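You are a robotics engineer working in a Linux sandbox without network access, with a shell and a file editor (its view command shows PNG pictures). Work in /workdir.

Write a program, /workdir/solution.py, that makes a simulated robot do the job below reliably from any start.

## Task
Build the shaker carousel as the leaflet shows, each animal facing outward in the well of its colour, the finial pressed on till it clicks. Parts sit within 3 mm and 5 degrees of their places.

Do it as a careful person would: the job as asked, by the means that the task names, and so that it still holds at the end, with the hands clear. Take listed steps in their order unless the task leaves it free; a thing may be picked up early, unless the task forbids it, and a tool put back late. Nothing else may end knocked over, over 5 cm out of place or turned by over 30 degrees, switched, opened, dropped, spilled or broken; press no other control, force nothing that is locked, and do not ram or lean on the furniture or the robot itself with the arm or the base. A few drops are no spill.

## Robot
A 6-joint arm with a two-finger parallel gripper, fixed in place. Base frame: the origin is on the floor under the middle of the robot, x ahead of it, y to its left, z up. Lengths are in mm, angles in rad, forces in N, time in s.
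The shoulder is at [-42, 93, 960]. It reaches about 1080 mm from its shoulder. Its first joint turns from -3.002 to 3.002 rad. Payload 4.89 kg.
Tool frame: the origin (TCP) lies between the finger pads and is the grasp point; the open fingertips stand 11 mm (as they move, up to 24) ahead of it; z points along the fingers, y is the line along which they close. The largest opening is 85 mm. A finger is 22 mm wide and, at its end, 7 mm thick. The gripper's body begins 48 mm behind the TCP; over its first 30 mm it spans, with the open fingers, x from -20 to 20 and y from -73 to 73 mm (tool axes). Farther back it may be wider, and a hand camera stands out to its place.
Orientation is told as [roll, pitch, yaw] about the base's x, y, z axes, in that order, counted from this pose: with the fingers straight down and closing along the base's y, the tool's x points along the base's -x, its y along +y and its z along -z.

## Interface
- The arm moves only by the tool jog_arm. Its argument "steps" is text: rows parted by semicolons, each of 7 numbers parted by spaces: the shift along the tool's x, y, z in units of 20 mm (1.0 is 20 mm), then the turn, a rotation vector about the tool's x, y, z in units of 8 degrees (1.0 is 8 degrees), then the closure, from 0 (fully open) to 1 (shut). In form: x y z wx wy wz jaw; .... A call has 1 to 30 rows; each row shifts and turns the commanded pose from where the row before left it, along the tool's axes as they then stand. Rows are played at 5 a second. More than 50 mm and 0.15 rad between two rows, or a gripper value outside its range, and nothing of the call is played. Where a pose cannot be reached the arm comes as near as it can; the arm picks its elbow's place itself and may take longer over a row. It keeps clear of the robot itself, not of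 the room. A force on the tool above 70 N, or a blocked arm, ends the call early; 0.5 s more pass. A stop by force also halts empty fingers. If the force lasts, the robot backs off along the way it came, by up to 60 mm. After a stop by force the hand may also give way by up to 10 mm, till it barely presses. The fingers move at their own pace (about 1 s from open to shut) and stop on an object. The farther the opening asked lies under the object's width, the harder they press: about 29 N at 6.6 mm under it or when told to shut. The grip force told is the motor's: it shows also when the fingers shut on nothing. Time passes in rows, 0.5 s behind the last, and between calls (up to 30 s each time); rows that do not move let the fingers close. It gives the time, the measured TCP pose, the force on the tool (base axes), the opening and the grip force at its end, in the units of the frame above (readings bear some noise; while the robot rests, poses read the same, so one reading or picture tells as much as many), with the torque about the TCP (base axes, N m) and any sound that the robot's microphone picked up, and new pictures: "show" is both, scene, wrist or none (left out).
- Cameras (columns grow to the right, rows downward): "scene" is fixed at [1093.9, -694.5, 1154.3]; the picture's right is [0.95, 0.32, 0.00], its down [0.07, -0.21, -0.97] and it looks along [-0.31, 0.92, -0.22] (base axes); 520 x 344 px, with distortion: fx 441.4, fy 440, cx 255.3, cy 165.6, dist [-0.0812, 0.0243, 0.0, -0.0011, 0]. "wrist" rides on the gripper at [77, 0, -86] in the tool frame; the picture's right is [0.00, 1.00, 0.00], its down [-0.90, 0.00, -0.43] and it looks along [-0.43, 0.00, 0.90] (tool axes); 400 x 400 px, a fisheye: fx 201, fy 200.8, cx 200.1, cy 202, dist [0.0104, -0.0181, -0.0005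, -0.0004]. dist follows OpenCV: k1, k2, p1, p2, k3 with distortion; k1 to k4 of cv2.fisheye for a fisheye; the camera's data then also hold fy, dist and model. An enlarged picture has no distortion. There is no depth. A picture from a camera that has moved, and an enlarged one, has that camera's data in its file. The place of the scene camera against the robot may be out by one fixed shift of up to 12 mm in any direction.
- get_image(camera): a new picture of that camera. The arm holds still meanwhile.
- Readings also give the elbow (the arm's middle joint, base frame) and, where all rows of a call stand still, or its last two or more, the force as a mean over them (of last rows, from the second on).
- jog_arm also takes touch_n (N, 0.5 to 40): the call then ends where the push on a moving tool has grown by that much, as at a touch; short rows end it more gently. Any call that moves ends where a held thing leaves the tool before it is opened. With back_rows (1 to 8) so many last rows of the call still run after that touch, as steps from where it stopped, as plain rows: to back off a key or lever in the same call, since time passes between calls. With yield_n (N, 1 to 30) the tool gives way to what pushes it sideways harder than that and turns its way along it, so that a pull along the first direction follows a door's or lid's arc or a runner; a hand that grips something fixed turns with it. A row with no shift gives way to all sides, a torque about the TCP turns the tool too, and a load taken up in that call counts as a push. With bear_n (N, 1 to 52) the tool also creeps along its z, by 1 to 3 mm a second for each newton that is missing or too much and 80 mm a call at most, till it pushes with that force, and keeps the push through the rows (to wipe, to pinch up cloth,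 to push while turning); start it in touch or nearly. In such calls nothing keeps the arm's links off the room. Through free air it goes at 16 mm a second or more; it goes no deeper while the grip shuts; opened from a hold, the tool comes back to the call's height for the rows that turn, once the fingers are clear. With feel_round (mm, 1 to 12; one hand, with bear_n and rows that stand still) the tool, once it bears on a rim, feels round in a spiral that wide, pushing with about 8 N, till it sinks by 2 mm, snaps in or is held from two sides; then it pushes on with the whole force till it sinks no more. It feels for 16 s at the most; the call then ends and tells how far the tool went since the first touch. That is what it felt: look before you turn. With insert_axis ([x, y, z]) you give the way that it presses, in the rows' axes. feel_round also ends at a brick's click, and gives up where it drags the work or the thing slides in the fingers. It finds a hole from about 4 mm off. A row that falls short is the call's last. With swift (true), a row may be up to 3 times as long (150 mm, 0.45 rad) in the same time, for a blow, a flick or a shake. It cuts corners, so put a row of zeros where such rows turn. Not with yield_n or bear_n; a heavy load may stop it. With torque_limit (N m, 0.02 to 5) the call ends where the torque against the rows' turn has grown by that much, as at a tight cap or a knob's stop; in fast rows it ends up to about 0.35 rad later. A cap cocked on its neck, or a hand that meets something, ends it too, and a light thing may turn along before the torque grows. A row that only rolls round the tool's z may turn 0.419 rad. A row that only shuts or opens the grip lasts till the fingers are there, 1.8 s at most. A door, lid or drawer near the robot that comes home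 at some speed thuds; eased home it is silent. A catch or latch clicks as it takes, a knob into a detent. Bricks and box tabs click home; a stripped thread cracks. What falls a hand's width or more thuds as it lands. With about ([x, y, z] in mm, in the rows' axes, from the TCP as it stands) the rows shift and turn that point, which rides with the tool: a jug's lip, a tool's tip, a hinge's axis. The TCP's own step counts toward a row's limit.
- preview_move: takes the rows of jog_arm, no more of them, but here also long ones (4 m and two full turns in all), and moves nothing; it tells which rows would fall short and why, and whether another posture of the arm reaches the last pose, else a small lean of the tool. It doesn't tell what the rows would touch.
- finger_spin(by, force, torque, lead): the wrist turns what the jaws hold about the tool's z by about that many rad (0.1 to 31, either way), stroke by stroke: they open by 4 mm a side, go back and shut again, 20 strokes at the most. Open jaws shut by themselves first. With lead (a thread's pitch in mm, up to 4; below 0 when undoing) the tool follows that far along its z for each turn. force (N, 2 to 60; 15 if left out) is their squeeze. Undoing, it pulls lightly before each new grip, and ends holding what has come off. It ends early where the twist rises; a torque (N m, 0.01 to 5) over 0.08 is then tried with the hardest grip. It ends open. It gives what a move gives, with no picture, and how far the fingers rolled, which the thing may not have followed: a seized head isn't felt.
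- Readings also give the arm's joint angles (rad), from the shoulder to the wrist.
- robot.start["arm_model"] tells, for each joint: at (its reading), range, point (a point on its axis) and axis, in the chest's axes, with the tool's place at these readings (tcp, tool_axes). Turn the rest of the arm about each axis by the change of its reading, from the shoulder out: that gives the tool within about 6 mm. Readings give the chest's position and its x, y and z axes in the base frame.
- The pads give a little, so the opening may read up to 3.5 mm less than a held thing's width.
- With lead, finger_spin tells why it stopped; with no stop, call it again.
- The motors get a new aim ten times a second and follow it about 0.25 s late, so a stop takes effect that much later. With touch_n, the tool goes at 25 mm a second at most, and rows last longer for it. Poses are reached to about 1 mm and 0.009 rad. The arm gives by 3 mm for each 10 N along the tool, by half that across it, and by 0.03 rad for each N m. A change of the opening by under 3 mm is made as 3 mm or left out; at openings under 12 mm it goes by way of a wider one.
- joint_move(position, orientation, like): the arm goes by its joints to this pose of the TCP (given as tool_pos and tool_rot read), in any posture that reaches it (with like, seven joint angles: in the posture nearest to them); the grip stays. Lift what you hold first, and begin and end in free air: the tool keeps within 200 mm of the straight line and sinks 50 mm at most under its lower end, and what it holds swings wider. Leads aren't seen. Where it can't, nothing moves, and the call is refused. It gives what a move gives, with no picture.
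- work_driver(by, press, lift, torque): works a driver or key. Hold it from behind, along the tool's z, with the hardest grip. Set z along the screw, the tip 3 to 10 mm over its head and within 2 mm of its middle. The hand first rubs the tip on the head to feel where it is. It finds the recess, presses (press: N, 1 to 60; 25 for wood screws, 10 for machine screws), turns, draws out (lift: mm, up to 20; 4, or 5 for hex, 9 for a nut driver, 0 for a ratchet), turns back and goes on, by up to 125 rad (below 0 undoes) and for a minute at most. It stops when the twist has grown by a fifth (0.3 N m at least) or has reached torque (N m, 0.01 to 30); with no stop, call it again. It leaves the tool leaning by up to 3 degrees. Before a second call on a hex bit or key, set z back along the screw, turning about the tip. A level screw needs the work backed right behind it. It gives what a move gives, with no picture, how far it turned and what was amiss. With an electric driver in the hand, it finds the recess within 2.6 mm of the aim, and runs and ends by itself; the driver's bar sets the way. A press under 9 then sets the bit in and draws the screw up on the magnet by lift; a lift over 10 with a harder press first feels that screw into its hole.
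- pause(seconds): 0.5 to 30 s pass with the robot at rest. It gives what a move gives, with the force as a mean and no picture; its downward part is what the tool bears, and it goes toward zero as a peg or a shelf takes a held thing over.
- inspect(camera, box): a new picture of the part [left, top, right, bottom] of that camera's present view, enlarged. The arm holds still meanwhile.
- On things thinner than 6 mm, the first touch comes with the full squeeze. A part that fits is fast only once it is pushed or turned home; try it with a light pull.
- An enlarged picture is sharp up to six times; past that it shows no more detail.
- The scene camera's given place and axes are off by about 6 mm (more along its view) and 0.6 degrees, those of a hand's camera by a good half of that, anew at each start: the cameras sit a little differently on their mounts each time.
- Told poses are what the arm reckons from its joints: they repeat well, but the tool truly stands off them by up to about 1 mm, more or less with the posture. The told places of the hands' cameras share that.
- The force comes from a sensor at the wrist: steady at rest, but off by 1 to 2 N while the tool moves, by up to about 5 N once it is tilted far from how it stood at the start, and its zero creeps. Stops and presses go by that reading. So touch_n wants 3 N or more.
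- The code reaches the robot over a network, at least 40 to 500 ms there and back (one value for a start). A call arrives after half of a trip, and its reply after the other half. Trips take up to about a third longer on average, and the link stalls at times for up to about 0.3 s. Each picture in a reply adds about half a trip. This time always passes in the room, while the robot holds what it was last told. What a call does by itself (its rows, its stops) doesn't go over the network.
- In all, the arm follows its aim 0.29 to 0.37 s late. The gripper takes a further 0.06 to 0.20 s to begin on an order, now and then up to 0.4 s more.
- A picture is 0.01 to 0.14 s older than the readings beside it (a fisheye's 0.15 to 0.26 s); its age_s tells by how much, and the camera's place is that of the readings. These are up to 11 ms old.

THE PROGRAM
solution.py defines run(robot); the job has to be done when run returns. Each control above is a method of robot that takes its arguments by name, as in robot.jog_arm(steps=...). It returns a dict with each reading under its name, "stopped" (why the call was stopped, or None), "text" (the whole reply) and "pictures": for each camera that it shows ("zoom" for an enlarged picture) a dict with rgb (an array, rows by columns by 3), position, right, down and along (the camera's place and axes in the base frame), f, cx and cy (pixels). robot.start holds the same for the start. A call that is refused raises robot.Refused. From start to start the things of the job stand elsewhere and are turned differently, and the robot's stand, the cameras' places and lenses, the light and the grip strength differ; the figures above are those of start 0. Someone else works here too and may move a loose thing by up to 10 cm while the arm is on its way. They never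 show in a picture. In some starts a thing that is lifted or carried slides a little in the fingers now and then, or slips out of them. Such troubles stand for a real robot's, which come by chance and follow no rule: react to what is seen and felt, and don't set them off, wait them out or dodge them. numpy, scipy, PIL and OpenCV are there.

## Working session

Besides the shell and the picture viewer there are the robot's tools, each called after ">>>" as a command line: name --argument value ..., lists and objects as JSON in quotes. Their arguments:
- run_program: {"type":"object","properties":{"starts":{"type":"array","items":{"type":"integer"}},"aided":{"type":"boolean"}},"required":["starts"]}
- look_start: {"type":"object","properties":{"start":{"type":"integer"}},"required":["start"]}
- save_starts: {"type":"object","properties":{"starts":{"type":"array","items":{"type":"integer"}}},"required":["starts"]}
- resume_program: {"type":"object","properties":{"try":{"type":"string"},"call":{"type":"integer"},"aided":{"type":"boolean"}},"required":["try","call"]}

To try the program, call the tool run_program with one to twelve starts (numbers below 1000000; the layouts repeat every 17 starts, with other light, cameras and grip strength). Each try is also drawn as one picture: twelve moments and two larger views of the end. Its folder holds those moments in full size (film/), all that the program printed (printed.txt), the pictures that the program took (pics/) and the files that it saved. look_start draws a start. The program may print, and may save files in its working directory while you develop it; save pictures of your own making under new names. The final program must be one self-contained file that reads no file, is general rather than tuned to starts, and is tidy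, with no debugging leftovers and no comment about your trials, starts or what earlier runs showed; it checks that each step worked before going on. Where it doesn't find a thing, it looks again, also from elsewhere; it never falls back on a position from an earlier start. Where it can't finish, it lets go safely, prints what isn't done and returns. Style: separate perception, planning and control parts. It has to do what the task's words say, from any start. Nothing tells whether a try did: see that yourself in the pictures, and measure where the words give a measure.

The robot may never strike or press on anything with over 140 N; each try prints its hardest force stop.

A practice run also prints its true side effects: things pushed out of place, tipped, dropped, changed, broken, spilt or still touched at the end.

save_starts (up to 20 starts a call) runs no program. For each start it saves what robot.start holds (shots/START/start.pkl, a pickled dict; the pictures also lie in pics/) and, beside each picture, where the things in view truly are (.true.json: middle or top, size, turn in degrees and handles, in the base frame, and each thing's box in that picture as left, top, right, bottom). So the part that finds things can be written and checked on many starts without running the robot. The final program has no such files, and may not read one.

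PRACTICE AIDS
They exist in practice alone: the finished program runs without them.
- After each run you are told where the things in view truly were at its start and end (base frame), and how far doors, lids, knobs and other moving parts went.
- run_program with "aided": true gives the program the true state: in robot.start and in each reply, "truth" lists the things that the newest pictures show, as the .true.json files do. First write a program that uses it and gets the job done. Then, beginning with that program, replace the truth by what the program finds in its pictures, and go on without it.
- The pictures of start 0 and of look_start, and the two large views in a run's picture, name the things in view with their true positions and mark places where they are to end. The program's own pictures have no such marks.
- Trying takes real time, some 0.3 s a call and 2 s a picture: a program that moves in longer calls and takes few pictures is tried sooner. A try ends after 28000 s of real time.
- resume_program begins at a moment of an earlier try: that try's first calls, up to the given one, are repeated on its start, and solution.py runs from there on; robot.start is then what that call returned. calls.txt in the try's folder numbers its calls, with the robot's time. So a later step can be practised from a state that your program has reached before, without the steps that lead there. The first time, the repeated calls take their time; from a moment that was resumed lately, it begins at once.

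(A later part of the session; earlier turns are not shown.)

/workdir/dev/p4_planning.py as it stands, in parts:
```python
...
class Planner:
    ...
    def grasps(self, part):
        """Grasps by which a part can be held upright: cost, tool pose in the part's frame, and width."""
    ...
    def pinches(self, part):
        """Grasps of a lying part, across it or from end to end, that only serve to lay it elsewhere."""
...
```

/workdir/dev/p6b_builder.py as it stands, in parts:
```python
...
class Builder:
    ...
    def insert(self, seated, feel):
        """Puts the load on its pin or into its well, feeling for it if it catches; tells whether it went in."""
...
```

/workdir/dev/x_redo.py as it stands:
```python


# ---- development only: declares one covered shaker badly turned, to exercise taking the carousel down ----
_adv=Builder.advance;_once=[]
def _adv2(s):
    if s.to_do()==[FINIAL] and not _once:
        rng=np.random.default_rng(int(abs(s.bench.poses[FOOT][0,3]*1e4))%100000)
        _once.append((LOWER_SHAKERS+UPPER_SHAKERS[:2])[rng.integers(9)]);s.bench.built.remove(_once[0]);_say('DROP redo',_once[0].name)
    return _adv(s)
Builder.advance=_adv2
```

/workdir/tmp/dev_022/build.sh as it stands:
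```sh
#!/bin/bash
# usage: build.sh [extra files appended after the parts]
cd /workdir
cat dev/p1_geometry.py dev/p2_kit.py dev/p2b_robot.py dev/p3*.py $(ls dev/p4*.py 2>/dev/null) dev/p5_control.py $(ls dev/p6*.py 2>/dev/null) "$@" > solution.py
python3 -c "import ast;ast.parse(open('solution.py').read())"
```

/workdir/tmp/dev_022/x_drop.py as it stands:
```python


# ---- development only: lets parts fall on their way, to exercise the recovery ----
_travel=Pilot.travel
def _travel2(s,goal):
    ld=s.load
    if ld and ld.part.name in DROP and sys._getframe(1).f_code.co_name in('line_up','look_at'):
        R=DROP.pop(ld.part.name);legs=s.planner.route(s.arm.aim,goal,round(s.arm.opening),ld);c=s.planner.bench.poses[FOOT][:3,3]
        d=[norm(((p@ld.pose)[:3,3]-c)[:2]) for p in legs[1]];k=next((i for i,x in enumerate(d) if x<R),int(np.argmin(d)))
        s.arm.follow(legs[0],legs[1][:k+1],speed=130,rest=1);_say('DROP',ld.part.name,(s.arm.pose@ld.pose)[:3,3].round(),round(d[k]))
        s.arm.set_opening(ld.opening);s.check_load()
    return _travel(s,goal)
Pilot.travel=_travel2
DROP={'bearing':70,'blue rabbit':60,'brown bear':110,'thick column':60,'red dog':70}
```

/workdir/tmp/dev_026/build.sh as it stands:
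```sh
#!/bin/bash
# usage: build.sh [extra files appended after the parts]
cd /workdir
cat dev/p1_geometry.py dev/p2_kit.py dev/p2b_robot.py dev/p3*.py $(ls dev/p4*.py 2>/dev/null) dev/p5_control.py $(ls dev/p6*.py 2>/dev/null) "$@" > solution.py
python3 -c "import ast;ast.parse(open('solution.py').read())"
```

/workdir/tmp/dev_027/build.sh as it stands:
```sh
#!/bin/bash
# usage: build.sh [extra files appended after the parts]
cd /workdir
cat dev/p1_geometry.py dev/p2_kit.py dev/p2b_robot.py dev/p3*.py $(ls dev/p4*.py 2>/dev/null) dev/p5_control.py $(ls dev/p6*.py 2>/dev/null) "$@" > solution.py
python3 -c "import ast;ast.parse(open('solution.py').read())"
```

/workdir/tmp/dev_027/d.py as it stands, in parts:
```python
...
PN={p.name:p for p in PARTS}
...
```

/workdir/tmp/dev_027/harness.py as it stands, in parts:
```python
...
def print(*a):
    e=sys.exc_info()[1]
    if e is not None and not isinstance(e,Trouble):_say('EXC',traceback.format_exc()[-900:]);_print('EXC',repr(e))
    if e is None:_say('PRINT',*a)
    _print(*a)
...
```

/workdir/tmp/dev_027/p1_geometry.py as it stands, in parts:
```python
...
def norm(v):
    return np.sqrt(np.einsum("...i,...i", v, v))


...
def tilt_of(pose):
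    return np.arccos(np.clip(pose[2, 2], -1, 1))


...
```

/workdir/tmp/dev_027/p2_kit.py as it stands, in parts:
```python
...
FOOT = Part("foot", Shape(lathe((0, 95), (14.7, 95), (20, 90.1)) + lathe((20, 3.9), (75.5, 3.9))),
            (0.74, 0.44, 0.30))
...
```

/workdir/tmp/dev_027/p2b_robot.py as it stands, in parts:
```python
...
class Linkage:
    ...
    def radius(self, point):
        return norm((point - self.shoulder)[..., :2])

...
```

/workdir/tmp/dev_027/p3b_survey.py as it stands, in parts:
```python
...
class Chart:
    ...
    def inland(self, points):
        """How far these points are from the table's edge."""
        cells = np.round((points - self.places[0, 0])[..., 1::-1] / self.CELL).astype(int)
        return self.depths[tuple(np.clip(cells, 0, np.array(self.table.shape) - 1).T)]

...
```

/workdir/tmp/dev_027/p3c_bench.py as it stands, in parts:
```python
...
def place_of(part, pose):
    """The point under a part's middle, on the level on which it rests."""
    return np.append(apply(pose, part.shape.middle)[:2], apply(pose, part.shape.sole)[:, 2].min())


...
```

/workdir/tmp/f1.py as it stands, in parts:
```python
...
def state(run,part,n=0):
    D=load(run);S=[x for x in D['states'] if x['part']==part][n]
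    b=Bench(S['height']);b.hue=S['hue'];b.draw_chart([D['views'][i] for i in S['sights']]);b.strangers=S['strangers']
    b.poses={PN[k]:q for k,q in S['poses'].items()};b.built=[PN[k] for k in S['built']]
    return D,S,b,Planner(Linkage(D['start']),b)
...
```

```bash
cd /workdir; cat dev/p3_perception.py dev/p3b_survey.py
```

```text
# ======================================================================================================
# Perception: fitting shapes to pictures
# ======================================================================================================

def camera_pose(picture):
    axes = np.column_stack([picture["right"], picture["down"], picture["along"]])
    return frame(picture["position"], Rotation.from_matrix(axes).as_matrix())


def hidden(points, eye, screens):
    """Which points lie behind one of the screens, each a shape with its pose."""
    result = np.zeros(len(points), bool)
    rays = unit(points - eye)
    for shape, pose in screens:
        middle = apply(pose, shape.middle) - eye
        near = ~result & (norm(np.cross(rays, middle)) < shape.reach)
        if near.any():
            local = inverse(pose)
            result[near] = shape.hides(apply(local, points[near]), apply(local, eye))
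    return result


class Mount:
    """The pose of the hand's camera in the tool frame: as told, and as calibrated."""

    def __init__(self, told):
        self.told = self.pose = told


class View:
    """An undistorted picture from the hand's camera."""

    DIRECTIONS = 8

    def __init__(self, picture, tool, mount, opening):
        self.rgb, self.tool, self.mount, self.opening = picture["rgb"], tool, mount, opening
        self.focal, self.centre = picture["f"], np.array([picture["cx"], picture["cy"]])
        self.size = np.array(self.rgb.shape[1::-1])
        self.image = cv2.GaussianBlur(np.sqrt(self.rgb.astype(np.float32) / 255), (0, 0), 0.8)

    @property
    def pose(self):
        return self.tool @ self.mount.pose

    @property
    def eye(self):
        return self.pose[:3, 3]

    def project(self, points):
        seen = apply(inverse(self.pose), points)
        return seen[..., :2] / np.maximum(seen[..., 2:], 1) * self.focal + self.centre

    def ray(self, pixels):
        plane = (pixels - self.centre) / self.focal
        return np.concatenate([plane, np.ones_like(plane[..., :1])], -1) @ self.pose[:3, :3].T

    def at_height(self, pixels, height):
        rays = self.ray(pixels)
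        return self.eye + rays * (height - self.eye[2]) / rays[..., 2:]

    def scale(self, point):
        """Pixels for each mm at a point."""
        return self.focal / max((point - self.eye) @ self.pose[:3, 2], 20)

    def shows(self, points, screens=()):
        pixels = self.project(points)
        inside = ((pixels > 3) & (pixels < self.size - 4)).all(1)
        return inside & ~hidden(points, self.eye, [(hand(self.opening), self.tool), *screens])

    def colours(self, points):
        x, y = np.clip(np.round(self.project(points)).astype(int), 0, self.size - 1).T
        return self.rgb[y, x].astype(float)

    def outline(self, shape, pose, screens=()):
        """The edges of a shape that this picture shows: points, their pixels and the normals there."""
        points, tangents = shape.outline(apply(inverse(pose), self.eye))
        points, tangents = apply(pose, points), tangents @ pose[:3, :3].T
        seen = self.shows(points, screens)
        pixels = self.project(points[seen])
        along = unit(self.project(points[seen] + 0.1 * tangents[seen]) - pixels)
        return points[seen], pixels, along[:, ::-1] * [1, -1]

    @cached_property
    def edge_maps(self):
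        """At half size, for each direction: how clearly an edge runs square to it."""
        small = self.image[::2, ::2]
        dx, dy = cv2.Sobel(small, -1, 1, 0) / 8, cv2.Sobel(small, -1, 0, 1) / 8
        maps = np.array([norm(dx * c + dy * s) for c, s in circle(2 * self.DIRECTIONS)[:self.DIRECTIONS]], np.float32)
        maps = (maps - np.roll(maps, self.DIRECTIONS // 2, 0)) / (maps.max(0) + 0.025)
        return np.array([cv2.GaussianBlur(edges, (0, 0), 0.9) for edges in maps])

    def slide(self, pixels, normals, reach):
        """The shift of an outline, of up to reach pixels, that lays it best on edges, and how well."""
        half = int(min(reach / 2, 70)) + 1
        maps = np.pad(self.edge_maps, ((0, 0), (half, half), (half, half)))
        directions = np.round(azimuth(normals.T) / np.pi * self.DIRECTIONS).astype(int) % self.DIRECTIONS
        votes = np.zeros((2 * half + 1, 2 * half + 1), np.float32)
        for (x, y), direction in zip(np.round(pixels / 2).astype(int), directions):
            votes += maps[direction, y:y + len(votes), x:x + len(votes)]
        y, x = np.unravel_index(votes.argmax(), votes.shape)
        return 2 * np.array([x - half, y - half]), votes.max() / (len(pixels) + 30)

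    def sample(self, pixels):
        return cv2.remap(self.image, pixels.astype(np.float32), None, cv2.INTER_LINEAR, borderMode=cv2.BORDER_REPLICATE)

    def support(self, pixels, normals):
        """How well an outline lies on edges that run its way: about 0.5 for a good fit."""
        crosswise, lengthwise = (norm(self.sample((pixels + way)[None]) - self.sample((pixels - way)[None]))
                                 for way in (normals, normals[:, ::-1] * [1, -1]))
        return float(np.sum((crosswise - lengthwise) / (np.hypot(crosswise, lengthwise) + 0.03)) / (len(pixels) + 10))

    def match(self, pixels, normals, reach):
        """For each point, how far along its normal the nearest clear edge lies, and how clear it is."""
        steps = np.arange(-reach - 1, reach + 1.01, 0.5)
        line = pixels[:, None] + steps[:, None] * normals[:, None]
        along = normals[:, None, ::-1] * [1, -1]
        profile = sum(self.sample(line + side * along) for side in (-1.5, 0, 1.5)) / 3
        slope = norm(profile[:, 2:] - profile[:, :-2])
        before, here, after, steps = slope[:, :-2], slope[:, 1:-1], slope[:, 2:], steps[2:-2]
        merit = np.minimum(here, 0.08) * (here >= before) * (here > after) * np.exp(-0.85 * (steps / reach) ** 2)
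        best = np.arange(len(pixels)), merit.argmax(1)
        bend = before[best] - 2 * here[best] + after[best] - 1e-9
        offsets = steps[best[1]] + 0.25 * np.clip((before[best] - after[best]) / bend, -2, 2)
        return offsets, np.clip((here[best] - 0.008) / 0.03, 0, 1) * (merit[best] > 0)


@dataclass
class Edges:
    """An outline matched to a picture. Gaps are in mm; moving a point along its pull closes its gap."""
    points: np.ndarray
    pulls: np.ndarray
    normals: np.ndarray
    gaps: np.ndarray
    weights: np.ndarray
    grain: float

    @classmethod
    def find(cls, view, shape, pose, screens, reach, offset):
        """Offset, in mm along the picture's axes, is where the outline is expected; reach is how far off it."""
        points, pixels, normals = view.outline(shape, pose, screens)
        if len(points) < 12:
            return None
        scale = view.scale(apply(pose, shape.middle))
        gaps, weights = view.match(pixels + offset * scale, normals, max(2.0, reach * scale))
        pulls = np.column_stack([((view.project(points + 0.1 * axis) - pixels) * normals).sum(1)
                                 for axis in np.eye(3)]) / 0.1 / scale
        return cls(points, pulls, normals, gaps / scale + normals @ offset, weights, max(0.25, 0.7 / scale))

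    def motion(self, pivot):
        """How the gaps close with a shift of the points and a turn about the pivot."""
        return np.hstack([self.pulls, np.cross(self.points - pivot, self.pulls)])


def solve_gaps(matches, motions, strayed, slack, reach, play):
    """Robust least squares. Each picture may also be off by about play mm, as the arm's readings are."""
    count = len(slack)
    stiffness = 1 / np.concatenate([slack, np.full(2 * len(matches), play)]) ** 2
    strayed = np.append(strayed, np.zeros(2 * len(matches)))
    step = np.zeros(len(stiffness))
    for tolerance in (3 * reach, reach / 2, reach / 3, reach / 3):
        normal, pull = np.diag(stiffness), -stiffness * strayed
        for index, (edges, motion) in enumerate(zip(matches, motions)):
            rows = np.hstack([motion, np.kron(np.eye(len(matches))[index], edges.normals)])
            misses = (edges.gaps - rows @ step) / max(tolerance, edges.grain)
            weights = edges.weights / (1 + misses ** 2) ** 2 / edges.grain ** 2 * 150 / (len(rows) + 150)
            normal, pull = normal + rows.T @ (rows * weights[:, None]), pull + rows.T @ (edges.gaps * weights)
        step = np.linalg.solve(normal, pull)
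    return step[:count], step[count:].reshape(-1, 2)


@dataclass
class Fit:
    pose: np.ndarray
    support: float                      # how well the outline lies on edges, in the worst picture


def best_of(fits):
    return max(fits, key=lambda fit: fit.support)


GLIMPSED, SEEN, CLEARLY_SEEN = 0.24, 0.3, 0.42      # the least support of an outline for that
STANDS = np.array([20, 20, 0.3, 1e-4, 1e-4, 0.5])
FALLEN = np.array([10, 10, 1.5, 0.2, 0.2, 0.4])
PROPPED = np.array([10, 10, 10, 0.2, 0.2, 0.4])
IN_HAND = np.array([3, 3, 1, 0.1, 0.1, 0.15])
ON_CAROUSEL = np.array([10, 10, 0.5, 0.004, 0.004, 0.3])


def refine(shape, pose, views, screens=(), slack=STANDS, reaches=(2.0, 1.5, 1.0, 0.8, 0.6, 0.6)):
    """Moves a shape till its outline lies on the pictures' edges. Slack: how freely, in mm and rad."""
    strayed, offsets = np.zeros(6), np.zeros((len(views), 2))
    for reach in reaches:
        matches = [Edges.find(view, shape, pose, screens, reach, offset) for view, offset in zip(views, offsets)]
        if any(edges is None for edges in matches):
            return Fit(pose, 0.0)
        motions = [edges.motion(pose[:3, 3]) for edges in matches]
        step, offsets = solve_gaps(matches, motions, strayed, slack, reach, 0.3 if len(views) > 1 else 0.01)
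        pose = shifted(turned_about(pose, pose[:3, 3], step[3:]), step[:3])
        strayed += step
    supports = []
    for view, offset in zip(views, offsets):
        _, pixels, normals = view.outline(shape, pose, screens)
        supports.append(view.support(pixels + offset * view.scale(pose[:3, 3]), normals) if len(pixels) else 0.0)
    return Fit(pose, min(supports))


def search(shape, guesses, view, screens=(), reach=12.0, slack=STANDS, tries=4):
    """The best fit in one picture from several guesses, each of which may lie up to reach mm aside."""
    ranked = []
    for pose in guesses:
        _, pixels, normals = view.outline(shape, pose, screens)
        middle = apply(pose, shape.middle)
        shift, score = view.slide(pixels, normals, reach * view.scale(middle))
        ranked.append((score, shifted(pose, view.at_height(view.project(middle) + shift, middle[2]) - middle)))
    ranked.sort(key=lambda entry: -entry[0])
    return best_of(refine(shape, pose, [view], screens, slack) for _, pose in ranked[:tries])


def track(shape, likely, others, view, screens, slack):
    """The fit of a thing that probably has one of the likely poses, but may be off them or near one of the others."""
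    near = best_of(refine(shape, pose, [view], screens, slack, (1.0, 1.0, 0.8, 0.6, 0.6)) for pose in likely)
    loose = [refine(shape, pose, [view], screens, slack, (4, 3, 2, 1.5, 1, 0.8, 0.6, 0.6)) for pose in likely]
    far = best_of([*loose, search(shape, [*likely, *others], view, screens, 5, slack, 2 + len(others) // 8)])
    return far if far.support > near.support + 0.02 else near


def spun(pose, *angles):
    return [pose @ standing((0, 0, 0), angle) for angle in angles]


def adjust_mount(mount, views, foot):
    """Fits the camera's mount and the foot's place together. Returns the foot's pose."""
    slack = np.array([30, 30, 3, 4, 4, 4, 0.008, 0.008, 0.008])
    strayed = np.zeros(9)
    for reach in (None, None, 2.5, 2.0, 1.5, 1.0, 1.0, 0.8):
        if reach is None:
            scales = [view.scale(foot[:3, 3]) for view in views]
            offsets = [view.slide(*view.outline(FOOT.shape, foot)[1:], 25 * scale)[0] / scale
                       for view, scale in zip(views, scales)]
        matches = [Edges.find(view, FOOT.shape, foot, (), reach or 2.5, offset) for view, offset in zip(views, offsets)]
        motions = [np.hstack([edges.pulls, -edges.motion(view.eye) @ np.kron(np.eye(2), view.pose[:3, :3])])
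                   for view, edges in zip(views, matches)]
        step, offsets = solve_gaps(matches, motions, strayed, slack, reach or 6.0, 0.3)
        foot, mount.pose = shifted(foot, step[:3]), mount.pose @ frame(step[3:6], turn(step[6:]))
        strayed += step
    return foot


def calibrate(mount, views, foot):
    """Corrects the camera's mount from views of the foot from all round. Returns the foot's fit."""
    results = []
    for depth in (0, -5, 5):
        mount.pose = mount.told @ level(depth)
        results.append((refine(FOOT.shape, adjust_mount(mount, views, foot), views, reaches=(0.8, 0.8)), mount.pose))
    fit, mount.pose = max(results, key=lambda result: result[0].support)
    return fit


# ======================================================================================================
# Perception: a chart of the table
# ======================================================================================================

def hue(rgb):
    """Blue against red, and green against both, on a log scale: the same in light and shade."""
    red, green, blue = np.moveaxis(np.log(np.asarray(rgb, np.float32) + 4), -1, 0)
    return np.stack([blue - red, green - (red + blue) / 2], -1)


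def commonest_hue(view, centre, radius):
    """The hue that most of a round patch of the table has."""
    patch = centre + np.vstack([r * circle(int(r)) for r in np.arange(20, radius, 8)]) @ np.eye(3)[:2]
    hues = hue(view.colours(patch[view.shows(patch)]))
    scaled = hues / Sight.HUE_RANGE
    best = scaled[cKDTree(scaled).query_ball_point(scaled, 0.4, return_length=True).argmax()]
    return np.median(hues[norm(scaled - best) < 1], 0)


class Sight:
    """A wide view with its pixels sorted: bare table, something else, or hidden by a known thing."""

    HUE_RANGE = np.array([0.11, 0.045])

    def __init__(self, view, table_hue, height, screens):
        self.view = view
        rgb = cv2.GaussianBlur(view.rgb.astype(np.float32), (0, 0), 1.0)
        grey = rgb.mean(2)
        even = np.hypot(*np.gradient(np.log(grey + 4))) < 0.035
        alike = even & (norm((hue(rgb) - table_hue) / self.HUE_RANGE) < 1)
        bare = alike & (grey > 0.45 * np.median(grey[alike] if alike.any() else grey))
        for _ in range(2):
            share = cv2.GaussianBlur(bare.astype(np.float32), (0, 0), 20) + 1e-3
            self.light = (cv2.GaussianBlur(rgb * bare[..., None], (0, 0), 20) + 1e-3 * rgb[bare].mean(0)
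                          if bare.any() else rgb + 1) / share[..., None]
            bare = alike & (grey > 0.66 * self.light.mean(2))
        labels, _ = ndimage.label(ndimage.binary_opening(bare, np.ones((2, 2))))
        bare = (labels > 0) & (np.bincount(labels.ravel())[labels] > 120)
        coarse = np.stack(np.meshgrid(*(np.arange(1.5, size, 4) for size in view.size)), -1)
        blind = hidden(view.at_height(coarse, height).reshape(-1, 3), view.eye,
                       [(hand(view.opening), view.tool), *screens]).reshape(coarse.shape[:2])
        blind = np.kron(ndimage.binary_dilation(blind, iterations=2), np.ones((4, 4), bool))
        self.labels = np.dstack([bare & ~blind, ~bare & ~blind]).astype(np.uint8)
        self.tints = rgb / self.light

    def at(self, points):
        """Whether bare table is seen at these points, whether something else is, and its colour."""
        pixels = np.round(self.view.project(points)).astype(int)
        inside = ((pixels >= 0) & (pixels < self.view.size)).all(-1)
        x, y = np.moveaxis(np.clip(pixels, 0, self.view.size - 1), -1, 0)
        return self.labels[y, x, 0] * inside, self.labels[y, x, 1] * inside, self.tints[y, x]


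@dataclass
class Blob:
    position: np.ndarray
    radius: float
    height: float
    colour: np.ndarray


class Chart:
    """What several sights show of the table's top: its extent, and where something stands on it."""

    CELL = 2.0

    def __init__(self, sights, height):
        self.sights, self.height = sights, height
        eyes = np.array([sight.view.eye[:2] for sight in sights])
        low, high = eyes.min(0) - 480, eyes.max(0) + 480
        x, y = np.meshgrid(*(np.arange(a, b, self.CELL) for a, b in zip(low, high)))
        self.places = np.dstack([x, y, np.full_like(x, height)])
        bare, other = self.count(self.places)
        labels, _ = ndimage.label(ndimage.binary_opening(bare > 0, iterations=3))
        top = np.argwhere(labels == np.bincount(labels.ravel())[1:].argmax() + 1)[:, ::-1].astype(np.int32)
        self.table = cv2.fillConvexPoly(np.zeros(x.shape, np.uint8), cv2.convexHull(top), 1) > 0
        self.taken = ndimage.binary_opening(self.table & (bare == 0) & (other > 0), iterations=2)
        self.bare = self.table & (bare > 0)

    def count(self, points):
        """In how many sights these points lie before bare table, and in how many before something else."""
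        return np.sum([sight.at(points)[:2] for sight in self.sights], 0)

    @cached_property
    def depths(self):
        return ndimage.distance_transform_edt(self.table) * self.CELL

    def inland(self, points):
        """How far these points are from the table's edge."""
        cells = np.round((points - self.places[0, 0])[..., 1::-1] / self.CELL).astype(int)
        return self.depths[tuple(np.clip(cells, 0, np.array(self.table.shape) - 1).T)]

    def within(self, centre, radius):
        return norm(self.places[..., :2] - centre[:2]) < radius

    def tops(self, places, limit):
        """How high something can be at these places, given where the table shows behind it."""
        levels = np.arange(4, limit, 4)
        filled = self.count(places[:, None] + levels[:, None] * UP)[0] == 0
        return 2 + 4 * np.cumprod(filled, 1).sum(1)

    def peaks(self, mask, smallest):
        """Places and radii of circles that fill the mask, the largest first."""
        depth = ndimage.distance_transform_edt(mask) * self.CELL
        smooth, found = ndimage.gaussian_filter(depth, 1.5), []
        while depth.max() > smallest:
            cell = np.unravel_index(smooth.argmax(), smooth.shape)
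            if depth[cell] > smallest:
                found.append((self.places[cell], depth[cell]))
            spent = self.within(self.places[cell], depth[cell] + 14)
            depth[spent] = smooth[spent] = 0
        return found

    def blob(self, position, radius):
        height = self.tops(position[None], 130)[0]
        ring = 0.4 * min(radius, 20) * circle(8) @ np.eye(3)[:2]
        points = position + np.vstack([ring + UP * share * min(height, 70) for share in (0.25, 0.45, 0.65)])
        colours = np.vstack([tints[other > 0] for _, other, tints in (sight.at(points) for sight in self.sights)])
        return Blob(position, radius, height, np.median(colours, 0) if len(colours) else np.ones(3))
```

```bash
cd /workdir; cat > tmp/h20.py <<'E'
import sys;sys.path.insert(0,'/workdir/tmp')
from f1 import *
D,S,b,P=state('024_start35','purple owl',1);part=PN['purple owl']
pose=b.poses[part];pl=place_of(part,pose)
print(pose.round(2),pl,P.linkage.radius(pl),b.chart.inland(pl),norm((pl-b.poses[FOOT][:3,3])[:2]),np.degrees(tilt_of(pose)))
print(len(P.grasps(part)),len(P.pinches(part)),len(b.strangers))
for o in b.poses:
    d=norm((b.poses[o][:3,3]-pl)[:2])
    if d<200:print(o.name,round(d),o in b.built)
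E
dev/build.sh; python3 tmp/h20.py; dev/sm 024_start35; dev/build.sh dev/harness.py dev/x_redo.py
```

```text
[[  0.08   0.09   0.99 762.69]
 [  0.4   -0.92   0.05 715.37]
 [  0.91   0.39  -0.11 759.61]
 [  0.     0.     0.     1.  ]] [797.36 717.17 740.58] 1028.5383021750256 288.4995667241114 258.955122909719 96.25137523433764
0 0 28489
white hen 195 True
pink pig 180 True
purple owl 35 False
024_start35: 252 DROP thick column [526. 613. 871.] 46;254 thick column slipped;324 DROP small tray [782. 589. 904.] 214;326 small tray slipped;434 DROP purple owl [597. 632. 969.] 46;436 purple owl slipped;492 purple owl cannot be taken;514 purple owl cannot be taken;536 purple owl cannot be taken;560 purple owl cannot be taken;582 purple owl cannot be taken;604 purple owl cannot be taken;626 purple owl cannot be taken;650 purple owl cannot be taken;672 purple owl cannot be taken;674 PRINT Not done: the purple owl, the teal bear, the thin column, th;
```

>>> run_program --starts '[223,224,225,226]' --aided true

```text
start 223: the program ran to its end; ended at 1637 s after 738 calls; force stops 0; side effects: none; picture: runs/028_start223/film.png
truly, at the start (base frame, mm): carousel foot middle [505.0, 554.0, 778.0], turned -51.0 degrees; brass bearing middle [303.0, 664.0, 745.0], turned 160.0 degrees; large tray middle [394.0, 806.0, 754.0], turned -46.0 degrees; hen shaker middle [542.0, 273.0, 771.0], turned -128.0 degrees; pig shaker middle [636.0, 273.0, 761.0], turned -9.0 degrees; fox shaker middle [750.0, 374.0, 778.0], turned 51.0 degrees; rabbit shaker middle [611.0, 353.0, 776.0], turned 132.0 degrees; bear shaker middle [648.0, 467.0, 775.0], turned 68.0 degrees; owl shaker middle [421.0, 432.0, 774.0], turned -158.0 degrees; cat shaker middle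 [764.0, 159.0, 778.0], turned -134.0 degrees; thick column middle [278.0, 578.0, 796.0], turned -89.0 degrees; small tray middle [781.0, 541.0, 754.0], turned -45.0 degrees; hen shaker middle [886.0, 163.0, 771.0], turned 94.0 degrees; owl shaker middle [712.0, 304.0, 774.0], turned 100.0 degrees; dog shaker middle [821.0, 267.0, 778.0], turned -37.0 degrees; bear shaker middle [721.0, 431.0, 775.0], turned 54.0 degrees
truly, at the end (base frame, mm): carousel foot middle [505.0, 554.0, 778.0], turned -51.0 degrees; large tray middle [505.0, 554.0, 784.0], turned -68.0 degrees; hen shaker middle [427.0, 522.0, 807.0], turned -67.0 degrees; pig shaker middle [481.0, 471.0, 797.0], turned -16.0 degrees; fox shaker middle [553.0, 484.0, 814.0], turned 36.0 degrees; rabbit shaker middle [589.0, 549.0, 812.0], turned 86.0 degrees; bear shaker middle [562.0, 617.0, 811.0], turned 138.0 degrees; owl shaker middle [490.0, 638.0, 810.0], turned -170.0 degrees; cat shaker middle [431.0, 595.0, 814.0], turned -119.0 degrees; thick column middle [505.0, 554.0, 854.0], turned -112.0 degrees; small tray middle [505.0, 555.0, 878.0], turned -68.0 degrees; hen shaker middle [456.0, 534.0, 901.0], turned -67.0 degrees; owl shaker middle [526.0, 505.0, 904.0], turned 23.0 degrees; dog shaker middle [552.0, 575.0, 908.0], turned 112.0 degrees; bear shaker middle [484.0, 604.0, 905.0], turned -158.0 degrees; thin column middle [505.0, 554.0, 946.0], turned -91.0 degrees
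The carousel is built and the finial has clicked.

start 224: the program ran to its end; ended at 1300 s after 520 calls; force stops 0; side effects: none; picture: runs/028_start224/film.png
truly, at the start (base frame, mm): carousel foot middle [364.0, 619.0, 778.0], turned -52.0 degrees; brass bearing middle [443.0, 814.0, 745.0], turned 57.0 degrees; large tray middle [249.0, 862.0, 754.0], turned -51.0 degrees; hen shaker middle [439.0, 381.0, 771.0], turned 111.0 degrees; pig shaker middle [787.0, 403.0, 761.0], turned -153.0 degrees; fox shaker middle [644.0, 259.0, 778.0], turned 116.0 degrees; rabbit shaker middle [261.0, 510.0, 776.0], turned -24.0 degrees; bear shaker middle [371.0, 418.0, 775.0], turned -156.0 degrees; owl shaker middle [468.0, 494.0, 774.0], turned 34.0 degrees; cat shaker middle [589.0, 461.0, 778.0], turned -81.0 degrees; thick column middle [-21.0, 903.0, 796.0], turned -42.0 degrees; small tray middle [653.0, 586.0, 754.0], turned -50.0 degrees; hen shaker middle [627.0, 159.0, 771.0], turned -124.0 degrees; owl shaker middle [517.0, 411.0, 774.0], turned 18.0 degrees; dog shaker middle [769.0, 310.0, 778.0], turned -10.0 degrees; bear shaker middle [565.0, 207.0, 775.0], turned -39.0 degrees
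truly, at the end (base frame, mm): carousel foot middle [363.0, 620.0, 778.0], turned -52.0 degrees; large tray middle [364.0, 619.0, 784.0], turned -59.0 degrees; hen shaker middle [292.0, 576.0, 807.0], turned -60.0 degrees; pig shaker middle [352.0, 535.0, 797.0], turned -7.0 degrees; fox shaker middle [423.0, 558.0, 814.0], turned 45.0 degrees; rabbit shaker middle [448.0, 627.0, 812.0], turned 92.0 degrees; bear shaker middle [410.0, 691.0, 811.0], turned 147.0 degrees; owl shaker middle [337.0, 701.0, 810.0], turned -162.0 degrees; cat shaker middle [285.0, 648.0, 814.0], turned -111.0 degrees; thick column middle [363.0, 620.0, 854.0], turned -82.0 degrees; small tray middle [363.0, 620.0, 878.0], turned -63.0 degrees; hen shaker middle [315.0, 597.0, 901.0], turned -63.0 degrees; owl shaker middle [387.0, 573.0, 904.0], turned 28.0 degrees; dog shaker middle [409.0, 644.0, 908.0], turned 118.0 degrees; bear shaker middle [338.0, 667.0, 905.0], turned -153.0 degrees; thin column middle [363.0, 620.0, 946.0], turned -56.0 degrees
Setback: the canopy has slipped out of the fingers.
Setback: the small tray is not to be seen.
Setback: the small tray is not to be seen.
Setback: the small tray is not to be seen.
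Setback: the small tray is not to be seen.
Setback: the small tray is not to be seen.
Setback: the small tray is not to be seen.
Setback: the small tray is not to be seen.
Setback: the small tray is not to be seen.
Setback: the small tray is not to be seen.
Not done: the orange fox, the canopy, the finial.

start 225: the program ran to its end; ended at 1962 s after 824 calls; force stops 0; side effects: none; picture: runs/028_start225/film.png
truly, at the start (base frame, mm): carousel foot middle [415.0, 566.0, 778.0], turned 178.0 degrees; brass bearing middle [28.0, 890.0, 745.0], turned 22.0 degrees; large tray middle [322.0, 920.0, 754.0], turned 43.0 degrees; hen shaker middle [555.0, 460.0, 771.0], turned 142.0 degrees; fox shaker middle [822.0, 427.0, 778.0], turned -51.0 degrees; rabbit shaker middle [532.0, 729.0, 776.0], turned -30.0 degrees; bear shaker middle [712.0, 393.0, 775.0], turned 78.0 degrees; owl shaker middle [621.0, 370.0, 774.0], turned -139.0 degrees; cat shaker middle [615.0, 503.0, 778.0], turned 40.0 degrees; thick column middle [251.0, 718.0, 796.0], turned 154.0 degrees; small tray middle [733.0, 614.0, 754.0], turned -51.0 degrees; hen shaker middle [680.0, 309.0, 771.0], turned -121.0 degrees; owl shaker middle [491.0, 844.0, 774.0], turned -15.0 degrees; dog shaker middle [603.0, 266.0, 778.0], turned 2.0 degrees; bear shaker middle [581.0, 664.0, 775.0], turned 98.0 degrees; thin column middle [152.0, 779.0, 794.0], turned -31.0 degrees
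truly, at the end (base frame, mm): carousel foot middle [414.0, 565.0, 778.0], turned 178.0 degrees; large tray middle [414.0, 565.0, 784.0], turned 22.0 degrees; hen shaker middle [447.0, 486.0, 807.0], turned 22.0 degrees; pig shaker middle [496.0, 542.0, 797.0], turned 74.0 degrees; fox shaker middle [483.0, 614.0, 814.0], turned 125.0 degrees; rabbit shaker middle [419.0, 650.0, 812.0], turned 179.0 degrees; bear shaker middle [350.0, 621.0, 811.0], turned -132.0 degrees; owl shaker middle [330.0, 551.0, 810.0], turned -81.0 degrees; cat shaker middle [373.0, 492.0, 814.0], turned -29.0 degrees; thick column middle [414.0, 565.0, 854.0], turned 131.0 degrees; small tray middle [415.0, 565.0, 878.0], turned 22.0 degrees; hen shaker middle [435.0, 517.0, 901.0], turned 22.0 degrees; owl shaker middle [465.0, 586.0, 904.0], turned 111.0 degrees; dog shaker middle [395.0, 613.0, 908.0], turned -158.0 degrees; bear shaker middle [365.0, 545.0, 905.0], turned -68.0 degrees; thin column middle [414.0, 565.0, 946.0], turned -40.0 degrees
Setback: the orange fox does not sit right.
Setback: the white hen does not sit right in the fingers.
The carousel is built and the finial has clicked.

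start 226: the program ran to its end; ended at 1583 s after 751 calls; force stops 0; side effects: none; picture: runs/028_start226/film.png
truly, at the start (base frame, mm): carousel foot middle [456.0, 607.0, 778.0], turned -45.0 degrees; brass bearing middle [246.0, 590.0, 745.0], turned -91.0 degrees; large tray middle [363.0, 903.0, 754.0], turned -113.0 degrees; hen shaker middle [317.0, 513.0, 771.0], turned 84.0 degrees; pig shaker middle [765.0, 455.0, 761.0], turned 42.0 degrees; fox shaker middle [651.0, 343.0, 778.0], turned 8.0 degrees; rabbit shaker middle [865.0, 419.0, 776.0], turned -3.0 degrees; bear shaker middle [836.0, 257.0, 775.0], turned -90.0 degrees; owl shaker middle [714.0, 168.0, 774.0], turned -25.0 degrees; cat shaker middle [536.0, 384.0, 778.0], turned -64.0 degrees; thick column middle [329.0, 676.0, 796.0], turned 168.0 degrees; small tray middle [690.0, 636.0, 754.0], turned -44.0 degrees; hen shaker middle [639.0, 502.0, 771.0], turned 121.0 degrees; owl shaker middle [712.0, 415.0, 774.0], turned -150.0 degrees; dog shaker middle [687.0, 281.0, 778.0], turned -53.0 degrees; bear shaker middle [512.0, 465.0, 775.0], turned -71.0 degrees
truly, at the end (base frame, mm): carousel foot middle [456.0, 607.0, 778.0], turned -45.0 degrees; large tray middle [456.0, 607.0, 784.0], turned -136.0 degrees; hen shaker middle [397.0, 666.0, 807.0], turned -136.0 degrees; pig shaker middle [372.0, 597.0, 797.0], turned -84.0 degrees; fox shaker middle [410.0, 535.0, 814.0], turned -32.0 degrees; rabbit shaker middle [483.0, 527.0, 812.0], turned 18.0 degrees; bear shaker middle [536.0, 578.0, 811.0], turned 70.0 degrees; owl shaker middle [529.0, 652.0, 810.0], turned 122.0 degrees; cat shaker middle [466.0, 690.0, 814.0], turned 172.0 degrees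; thick column middle [456.0, 607.0, 854.0], turned 169.0 degrees; small tray middle [456.0, 607.0, 878.0], turned -136.0 degrees; hen shaker middle [419.0, 645.0, 901.0], turned -136.0 degrees; owl shaker middle [417.0, 570.0, 904.0], turned -45.0 degrees; dog shaker middle [493.0, 569.0, 908.0], turned 45.0 degrees; bear shaker middle [494.0, 644.0, 905.0], turned 135.0 degrees; thin column middle [456.0, 607.0, 946.0], turned -87.0 degrees
The carousel is built and the finial has clicked.
```

```bash
cd /workdir; dev/sm 028; cat dev/lg; cat dev/sh; grep -n -E "=== add|DROP|TROUBLE" runs/028_start224/log.txt | tail -30
```

```text
028_start223: 397 DROP redo blue rabbit;738 DONE;
028_start224: 402 DROP redo orange fox;410 canopy slipped;422 small tray is not to be seen;434 small tray is not to be seen;446 small tray is not to be seen;458 small tray is not to be seen;470 small tray is not to be seen;482 small tray is not to be seen;494 small tray is not to be seen;506 small tray is not to be seen;518 small tray is not to be seen;520 PRINT Not done: the orange fox, the canopy, the finial.;
028_start225: 261 orange fox does not sit right;458 DROP redo white hen;586 white hen does not sit right in the fingers;824 DONE;
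028_start226: 395 DROP redo pink pig;751 DONE;
#!/bin/bash
# lg run [from-pattern] [lines]
f=$(ls -d /workdir/runs/$1*|head -1)/log.txt
awk -v p="${2:-.}" '$0~p{s=1} s' $f | grep -Ev "jog_arm [0-9]+  \[.* w [0-9.]+ $" | grep -v "] picture" | sed -e 's/ \+/ /g' -e 's/^\[ */[/' -e 's/ [0-9]*s\]/]/' -e 's/\(search\|refine\|track\) //' | head -${3:-60} | cut -c1-${4:-190}
#!/usr/bin/env python3
import sys;sys.path.insert(0,'/workdir/dev')
from d import *
a=sys.argv;idx=[int(x) for x in a[2].split(',')]
show(load(a[1]),idx,sc=float(a[3]) if len(a)>3 else 1.2,c=min(len(idx),int(a[4]) if len(a)>4 else 4),marks=not(len(a)>5))
170:[ 78 p37   20s] === add bearing
202:[101 p41   21s] === add large tray
247:[127 p47   25s] === add white hen
288:[144 p51   29s] === add blue rabbit
329:[161 p55   32s] === add green owl
365:[179 p59   35s] === add pink pig
406:[196 p63   39s] === add brown bear
441:[213 p67   43s] === add black cat
484:[232 p71   48s] === add orange fox
519:[249 p75   52s] === add thick column
548:[269 p79   54s] === add small tray
586:[290 p84   56s] === add yellow hen
621:[307 p88   60s] === add red dog
668:[325 p93   65s] === add purple owl
709:[343 p98   69s] === add teal bear
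745:[361 p102   73s] === add thin column
773:[380 p106   76s] === add canopy
812:[402 p111   79s] DROP redo orange fox
813:[402 p111   79s] === add orange fox
835:[410 p112   93s] TROUBLE the canopy has slipped out of the fingers
861:[422 p117  108s] TROUBLE the small tray is not to be seen
887:[434 p122  123s] TROUBLE the small tray is not to be seen
913:[446 p127  138s] TROUBLE the small tray is not to be seen
939:[458 p132  154s] TROUBLE the small tray is not to be seen
965:[470 p137  169s] TROUBLE the small tray is not to be seen
991:[482 p142  184s] TROUBLE the small tray is not to be seen
1017:[494 p147  199s] TROUBLE the small tray is not to be seen
1043:[506 p152  215s] TROUBLE the small tray is not to be seen
1069:[518 p157  230s] TROUBLE the small tray is not to be seen
```

View /workdir/runs/028_start224/film.png

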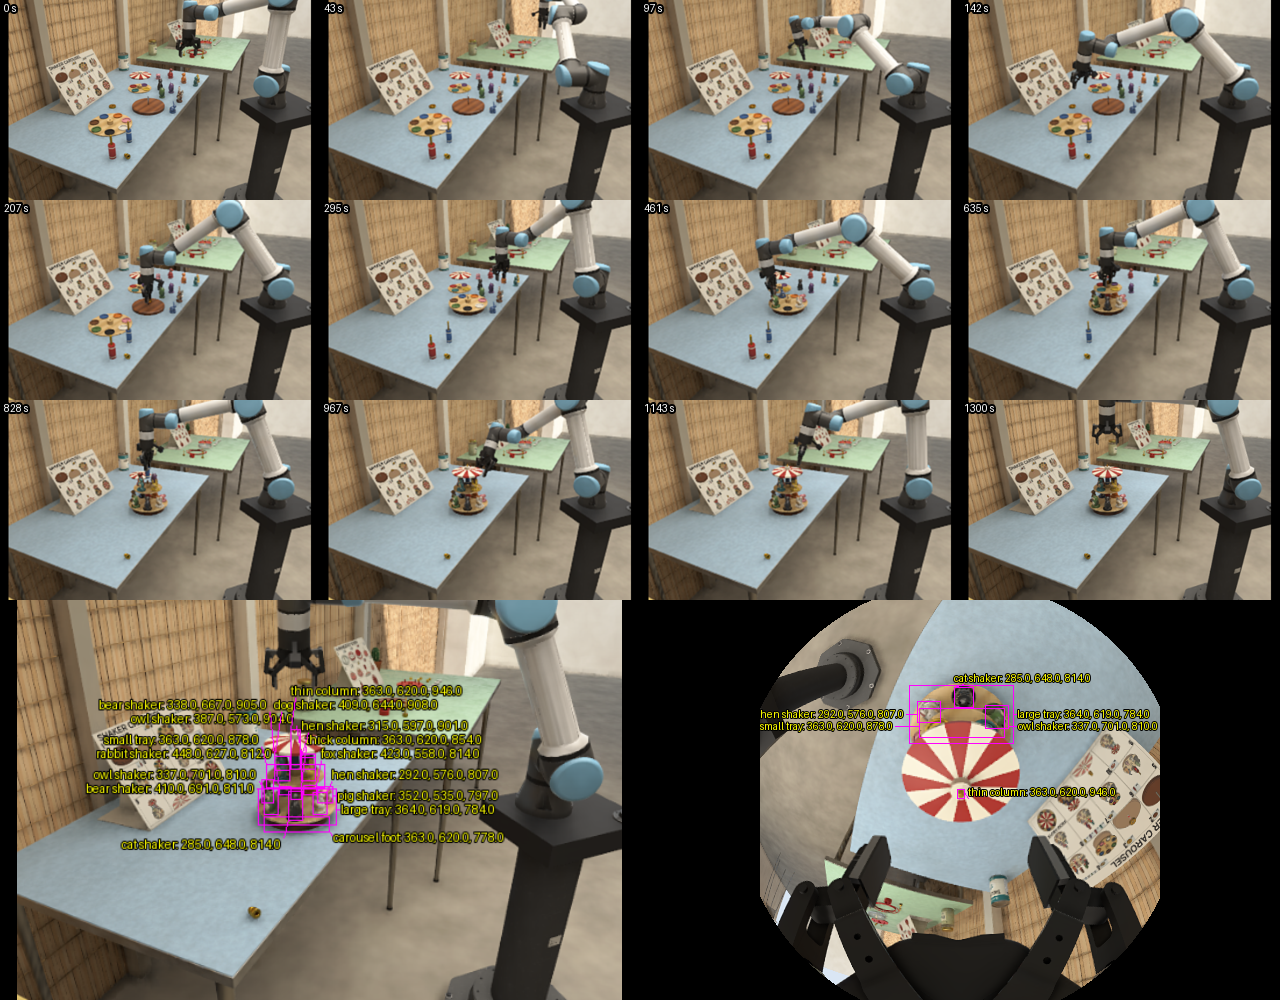

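```bash
cd /workdir; sed -n 812,862p runs/028_start224/log.txt | cut -c1-200; dev/sh 028_start224 112,113,114,115,116,117 0.9 3
```

```text
[402 p111   79s] DROP redo orange fox
[402 p111   79s] === add orange fox
[402 p111   79s] transfer orange fox None
[402 p111   79s] transfer orange fox None
[402 p111   79s] transfer orange fox None
[402 p111   87s] transfer purple owl None
[402 p111   87s] transfer purple owl None
[402 p111   87s] transfer red dog None
[402 p111   87s] transfer red dog None
[402 p111   88s] transfer yellow hen None
[402 p111   88s] transfer yellow hen None
[402 p111   88s] transfer teal bear None
[402 p111   88s] transfer teal bear None
[402 p111   93s] transfer canopy ('lean 0 dir 30 open 44', [0.0, 0.0, 46.9])
[403 p111   93s] jog_arm 2  [360.9, 618.7, 1031.2] F [-0.5, -0.3, -0.9] w 43.6 
[404 p111   93s] jog_arm 8  [361.1, 620.3, 1028.0] F [-0.6, -0.2, 0.1] w 43.6 
[405 p112   93s] picture confirm:canopy
[405 p112   93s]    track confirm canopy sup 0.58 at [361.8 620.5 956.4] d [0.2 0.2 0.2] rot [-0.1  0.1 -0.1]
[406 p112   93s] jog_arm 1  [361.1, 620.3, 1028.1] F [-0.7, -0.4, 0.0] w 43.6 
[407 p112   93s] jog_arm 5 touch_n=6 [362.1, 620.5, 1003.4] F [-0.4, 0.0, -0.1] w 43.6 
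[408 p112   93s] jog_arm 2  [362.1, 620.5, 1003.3] F [-0.3, 0.0, 0.1] w 26.8 
[409 p112   93s] jog_arm 5  [362.3, 620.4, 1032.8] F [-0.5, -0.4, -0.5] w 0.0 stopped in row 5: the held thing left the tool (meas)
[410 p112   93s] jog_arm 2  [362.3, 620.4, 1032.6] F [-0.5, -0.3, -0.6] w 0.0 
[410 p112   93s] TROUBLE the canopy has slipped out of the fingers
[411 p112   93s] jog_arm 2  [362.3, 620.4, 1032.7] F [-0.3, -0.2, -0.5] w 40.0 
[412 p112   93s] jog_arm 1  [362.3, 620.4, 1032.6] F [-0.3, -0.3, -0.5] w 40.0 
[413 p112   95s] jog_arm 17  [417.5, 515.9, 925.2] F [-1.2, 0.6, -0.9] w 40.0 
[414 p113   95s] picture look_at:large tray
[414 p113   96s]    track measure_built large tray sup 0.54 at [362.7 619.8 769.9] d [ 0.6 -0.6 -0.2] rot [0. 0. 0.]
[415 p113   98s] jog_arm 13  [334.8, 560.3, 1024.9] F [-0.5, -0.2, -0.5] w 40.0 
[416 p114   98s] picture look_at:small tray
[416 p114   98s]    track measure_built small tray sup 0.25 at [361.3 620.  863.8] d [-1.4  0.3 -0.3] rot [-0.   0.1  0.5]
[416 p114   98s]    search search_built small tray sup 0.14 at [361.5 620.3 864.2] d [-1.2  0.5  0. ] rot [-0.   0.  -1.7]
[416 p114   99s]    track measure_built small tray sup 0.25 at [361.8 620.4 864.2] d [0.3 0.2 0.1] rot [-0. -0. -2.]
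[417 p114  100s] jog_arm 16  [299.2, 636.2, 1024.6] F [-0.2, -0.5, -0.1] w 40.0 
[418 p115  100s] picture look_at:small tray
[418 p115  101s]    track measure_built small tray sup 0.21 at [361.9 620.3 864.2] d [-0.8  0.5  0. ] rot [ 0.  -0.  -0.7]
[418 p115  101s]    search search_built small tray sup 0.14 at [365.4 628.6 864.2] d [2.7 8.8 0. ] rot [-0.   0.   1.1]
[418 p115  102s]    track measure_built small tray sup 0.19 at [365.6 628.5 864.2] d [ 0.2 -0.   0.1] rot [ 0.  -0.   0.3]
[419 p115  103s] jog_arm 16  [335.8, 560.5, 1025.0] F [-0.7, 0.2, -0.8] w 40.0 
[420 p116  103s] picture look_at:small tray
[420 p116  104s]    track measure_built small tray sup 0.23 at [361.5 620.1 863.9] d [-1.2  0.3 -0.3] rot [-0.   0.1  0.4]
[420 p116  104s]    search search_built small tray sup 0.14 at [361.6 620.3 864.2] d [-1.1  0.5  0. ] rot [-0.  -0.  -1.8]
[420 p116  105s]    track measure_built small tray sup 0.23 at [361.4 620.1 863.8] d [-0.2 -0.1 -0.3] rot [-0.   0.1 -0.8]
[421 p116  106s] jog_arm 16  [298.8, 636.8, 1023.7] F [-0.3, -0.5, -0.1] w 40.0 
[422 p117  106s] picture look_at:small tray
[422 p117  107s]    track measure_built small tray sup 0.21 at [361.9 620.6 864.1] d [-0.8  0.8  0. ] rot [ 0.   0.  -0.6]
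[422 p117  107s]    search search_built small tray sup 0.13 at [365.6 628.6 864.1] d [2.9 8.8 0. ] rot [-0.  -0.   1.1]
[422 p117  108s]    track measure_built small tray sup 0.19 at [365.5 628.6 864.1] d [-0.   0.1 -0.1] rot [-0.  -0.   0.4]
[422 p117  108s] TROUBLE the small tray is not to be seen
[423 p117  108s] jog_arm 2  [298.8, 636.8, 1023.7] F [-0.1, -0.3, -0.2] w 40.0 
```

View /workdir/tmp/a.png

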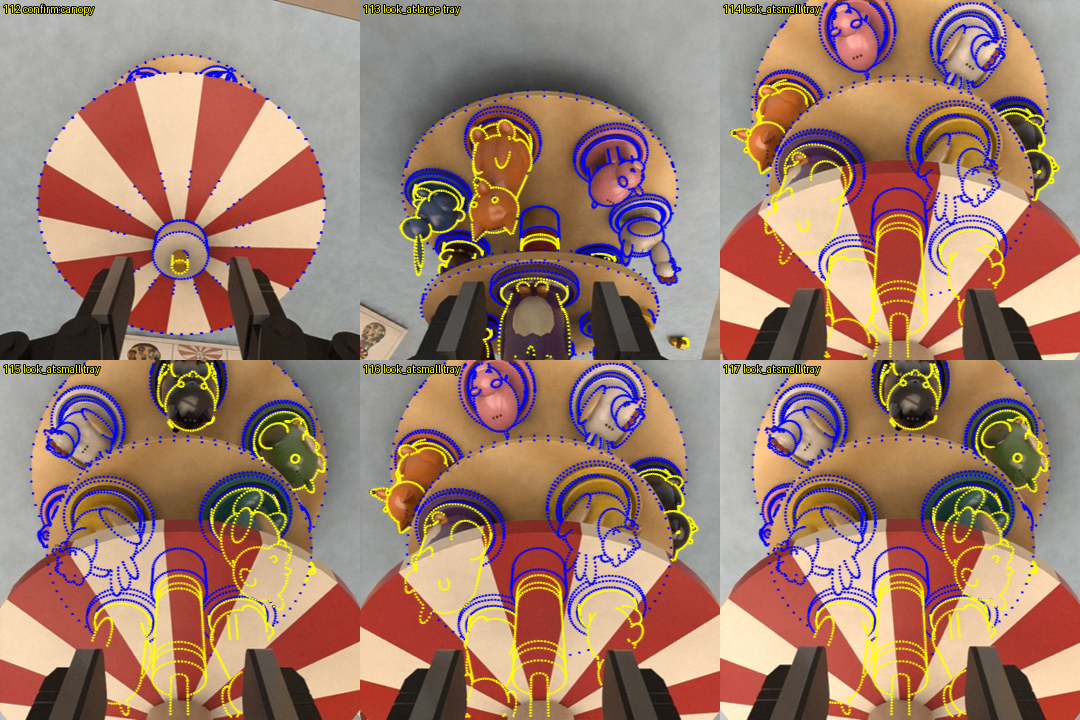

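```bash
cd /workdir; cat dev/res; cat dev/x_drop.py; sed -n 405,414p runs/028_start224/calls.txt | cut -c1-150
```

```text
#!/bin/bash
# res run part [nth] : build solution.py for resuming a try at the start of a part; prints the call number
cd /workdir; r=$(basename $(ls -d runs/$1*|head -1)); c=$(grep "=== add $2" runs/$r/log.txt | sed -n "${3:-1}p" | sed 's/^\[ *\([0-9]*\).*/\1/')
dev/build.sh dev/harness.py $4; python3 - <<P
import pickle,base64,zlib
D=pickle.load(open('runs/$r/log.pkl','rb'));S=[x for x in D['states'] if x['call']==$c][0];keep=set(S['sights'])|set(S['views'].values())
D['states']=[S];D['log']=[e if i in keep else dict(e,jpg=None,before=None,after=None,truth=None) for i,e in enumerate(D['log']) if e['call']<=$c]
s=open('solution.py').read().replace('RESUME=None',"RESUME=('$r',$c);_BLOB="+repr(base64.b64encode(pickle.dumps(D)).decode()));open('solution.py','w').write(s)
P
echo $r $c


# ---- development only: lets parts fall on their way, to exercise the recovery ----
_travel=Pilot.travel;DROP={}
def _travel2(s,goal):
    ld=s.load
    if ld and not DROP:
        rng=np.random.default_rng(int(abs(s.planner.bench.poses[FOOT][0,3]*1e4))%100000)
        w=np.array([.5 if p.is_animal else 1.5 if p.is_disc else 1 for p in STEPS]);DROP.update({STEPS[i].name:rng.uniform(.1,1) for i in rng.choice(len(STEPS),3,replace=False,p=w/w.sum())},none=0)
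    if ld and ld.part.name in DROP and sys._getframe(1).f_code.co_name in('line_up','look_at'):
        R=DROP.pop(ld.part.name);legs=s.planner.route(s.arm.aim,goal,round(s.arm.opening),ld);c=s.planner.bench.poses[FOOT][:3,3]
        k=int(R*(len(legs[1])-1))
        s.arm.follow(legs[0],legs[1][:k+1],speed=130,rest=1);at=(s.arm.pose@ld.pose)[:3,3];_say('DROP',ld.part.name,at.round(),round(norm((at-c)[:2])))
        s.arm.set_opening(ld.opening);s.check_load()
    return _travel(s,goal)
Pilot.travel=_travel2
405 907.2 s inspect
406 909.1 s jog_arm
407 911.1 s jog_arm
408 913.0 s jog_arm
409 914.9 s jog_arm
410 916.2 s jog_arm
411 918.2 s jog_arm
412 919.4 s jog_arm
413 925.7 s jog_arm
414 926.0 s inspect
```

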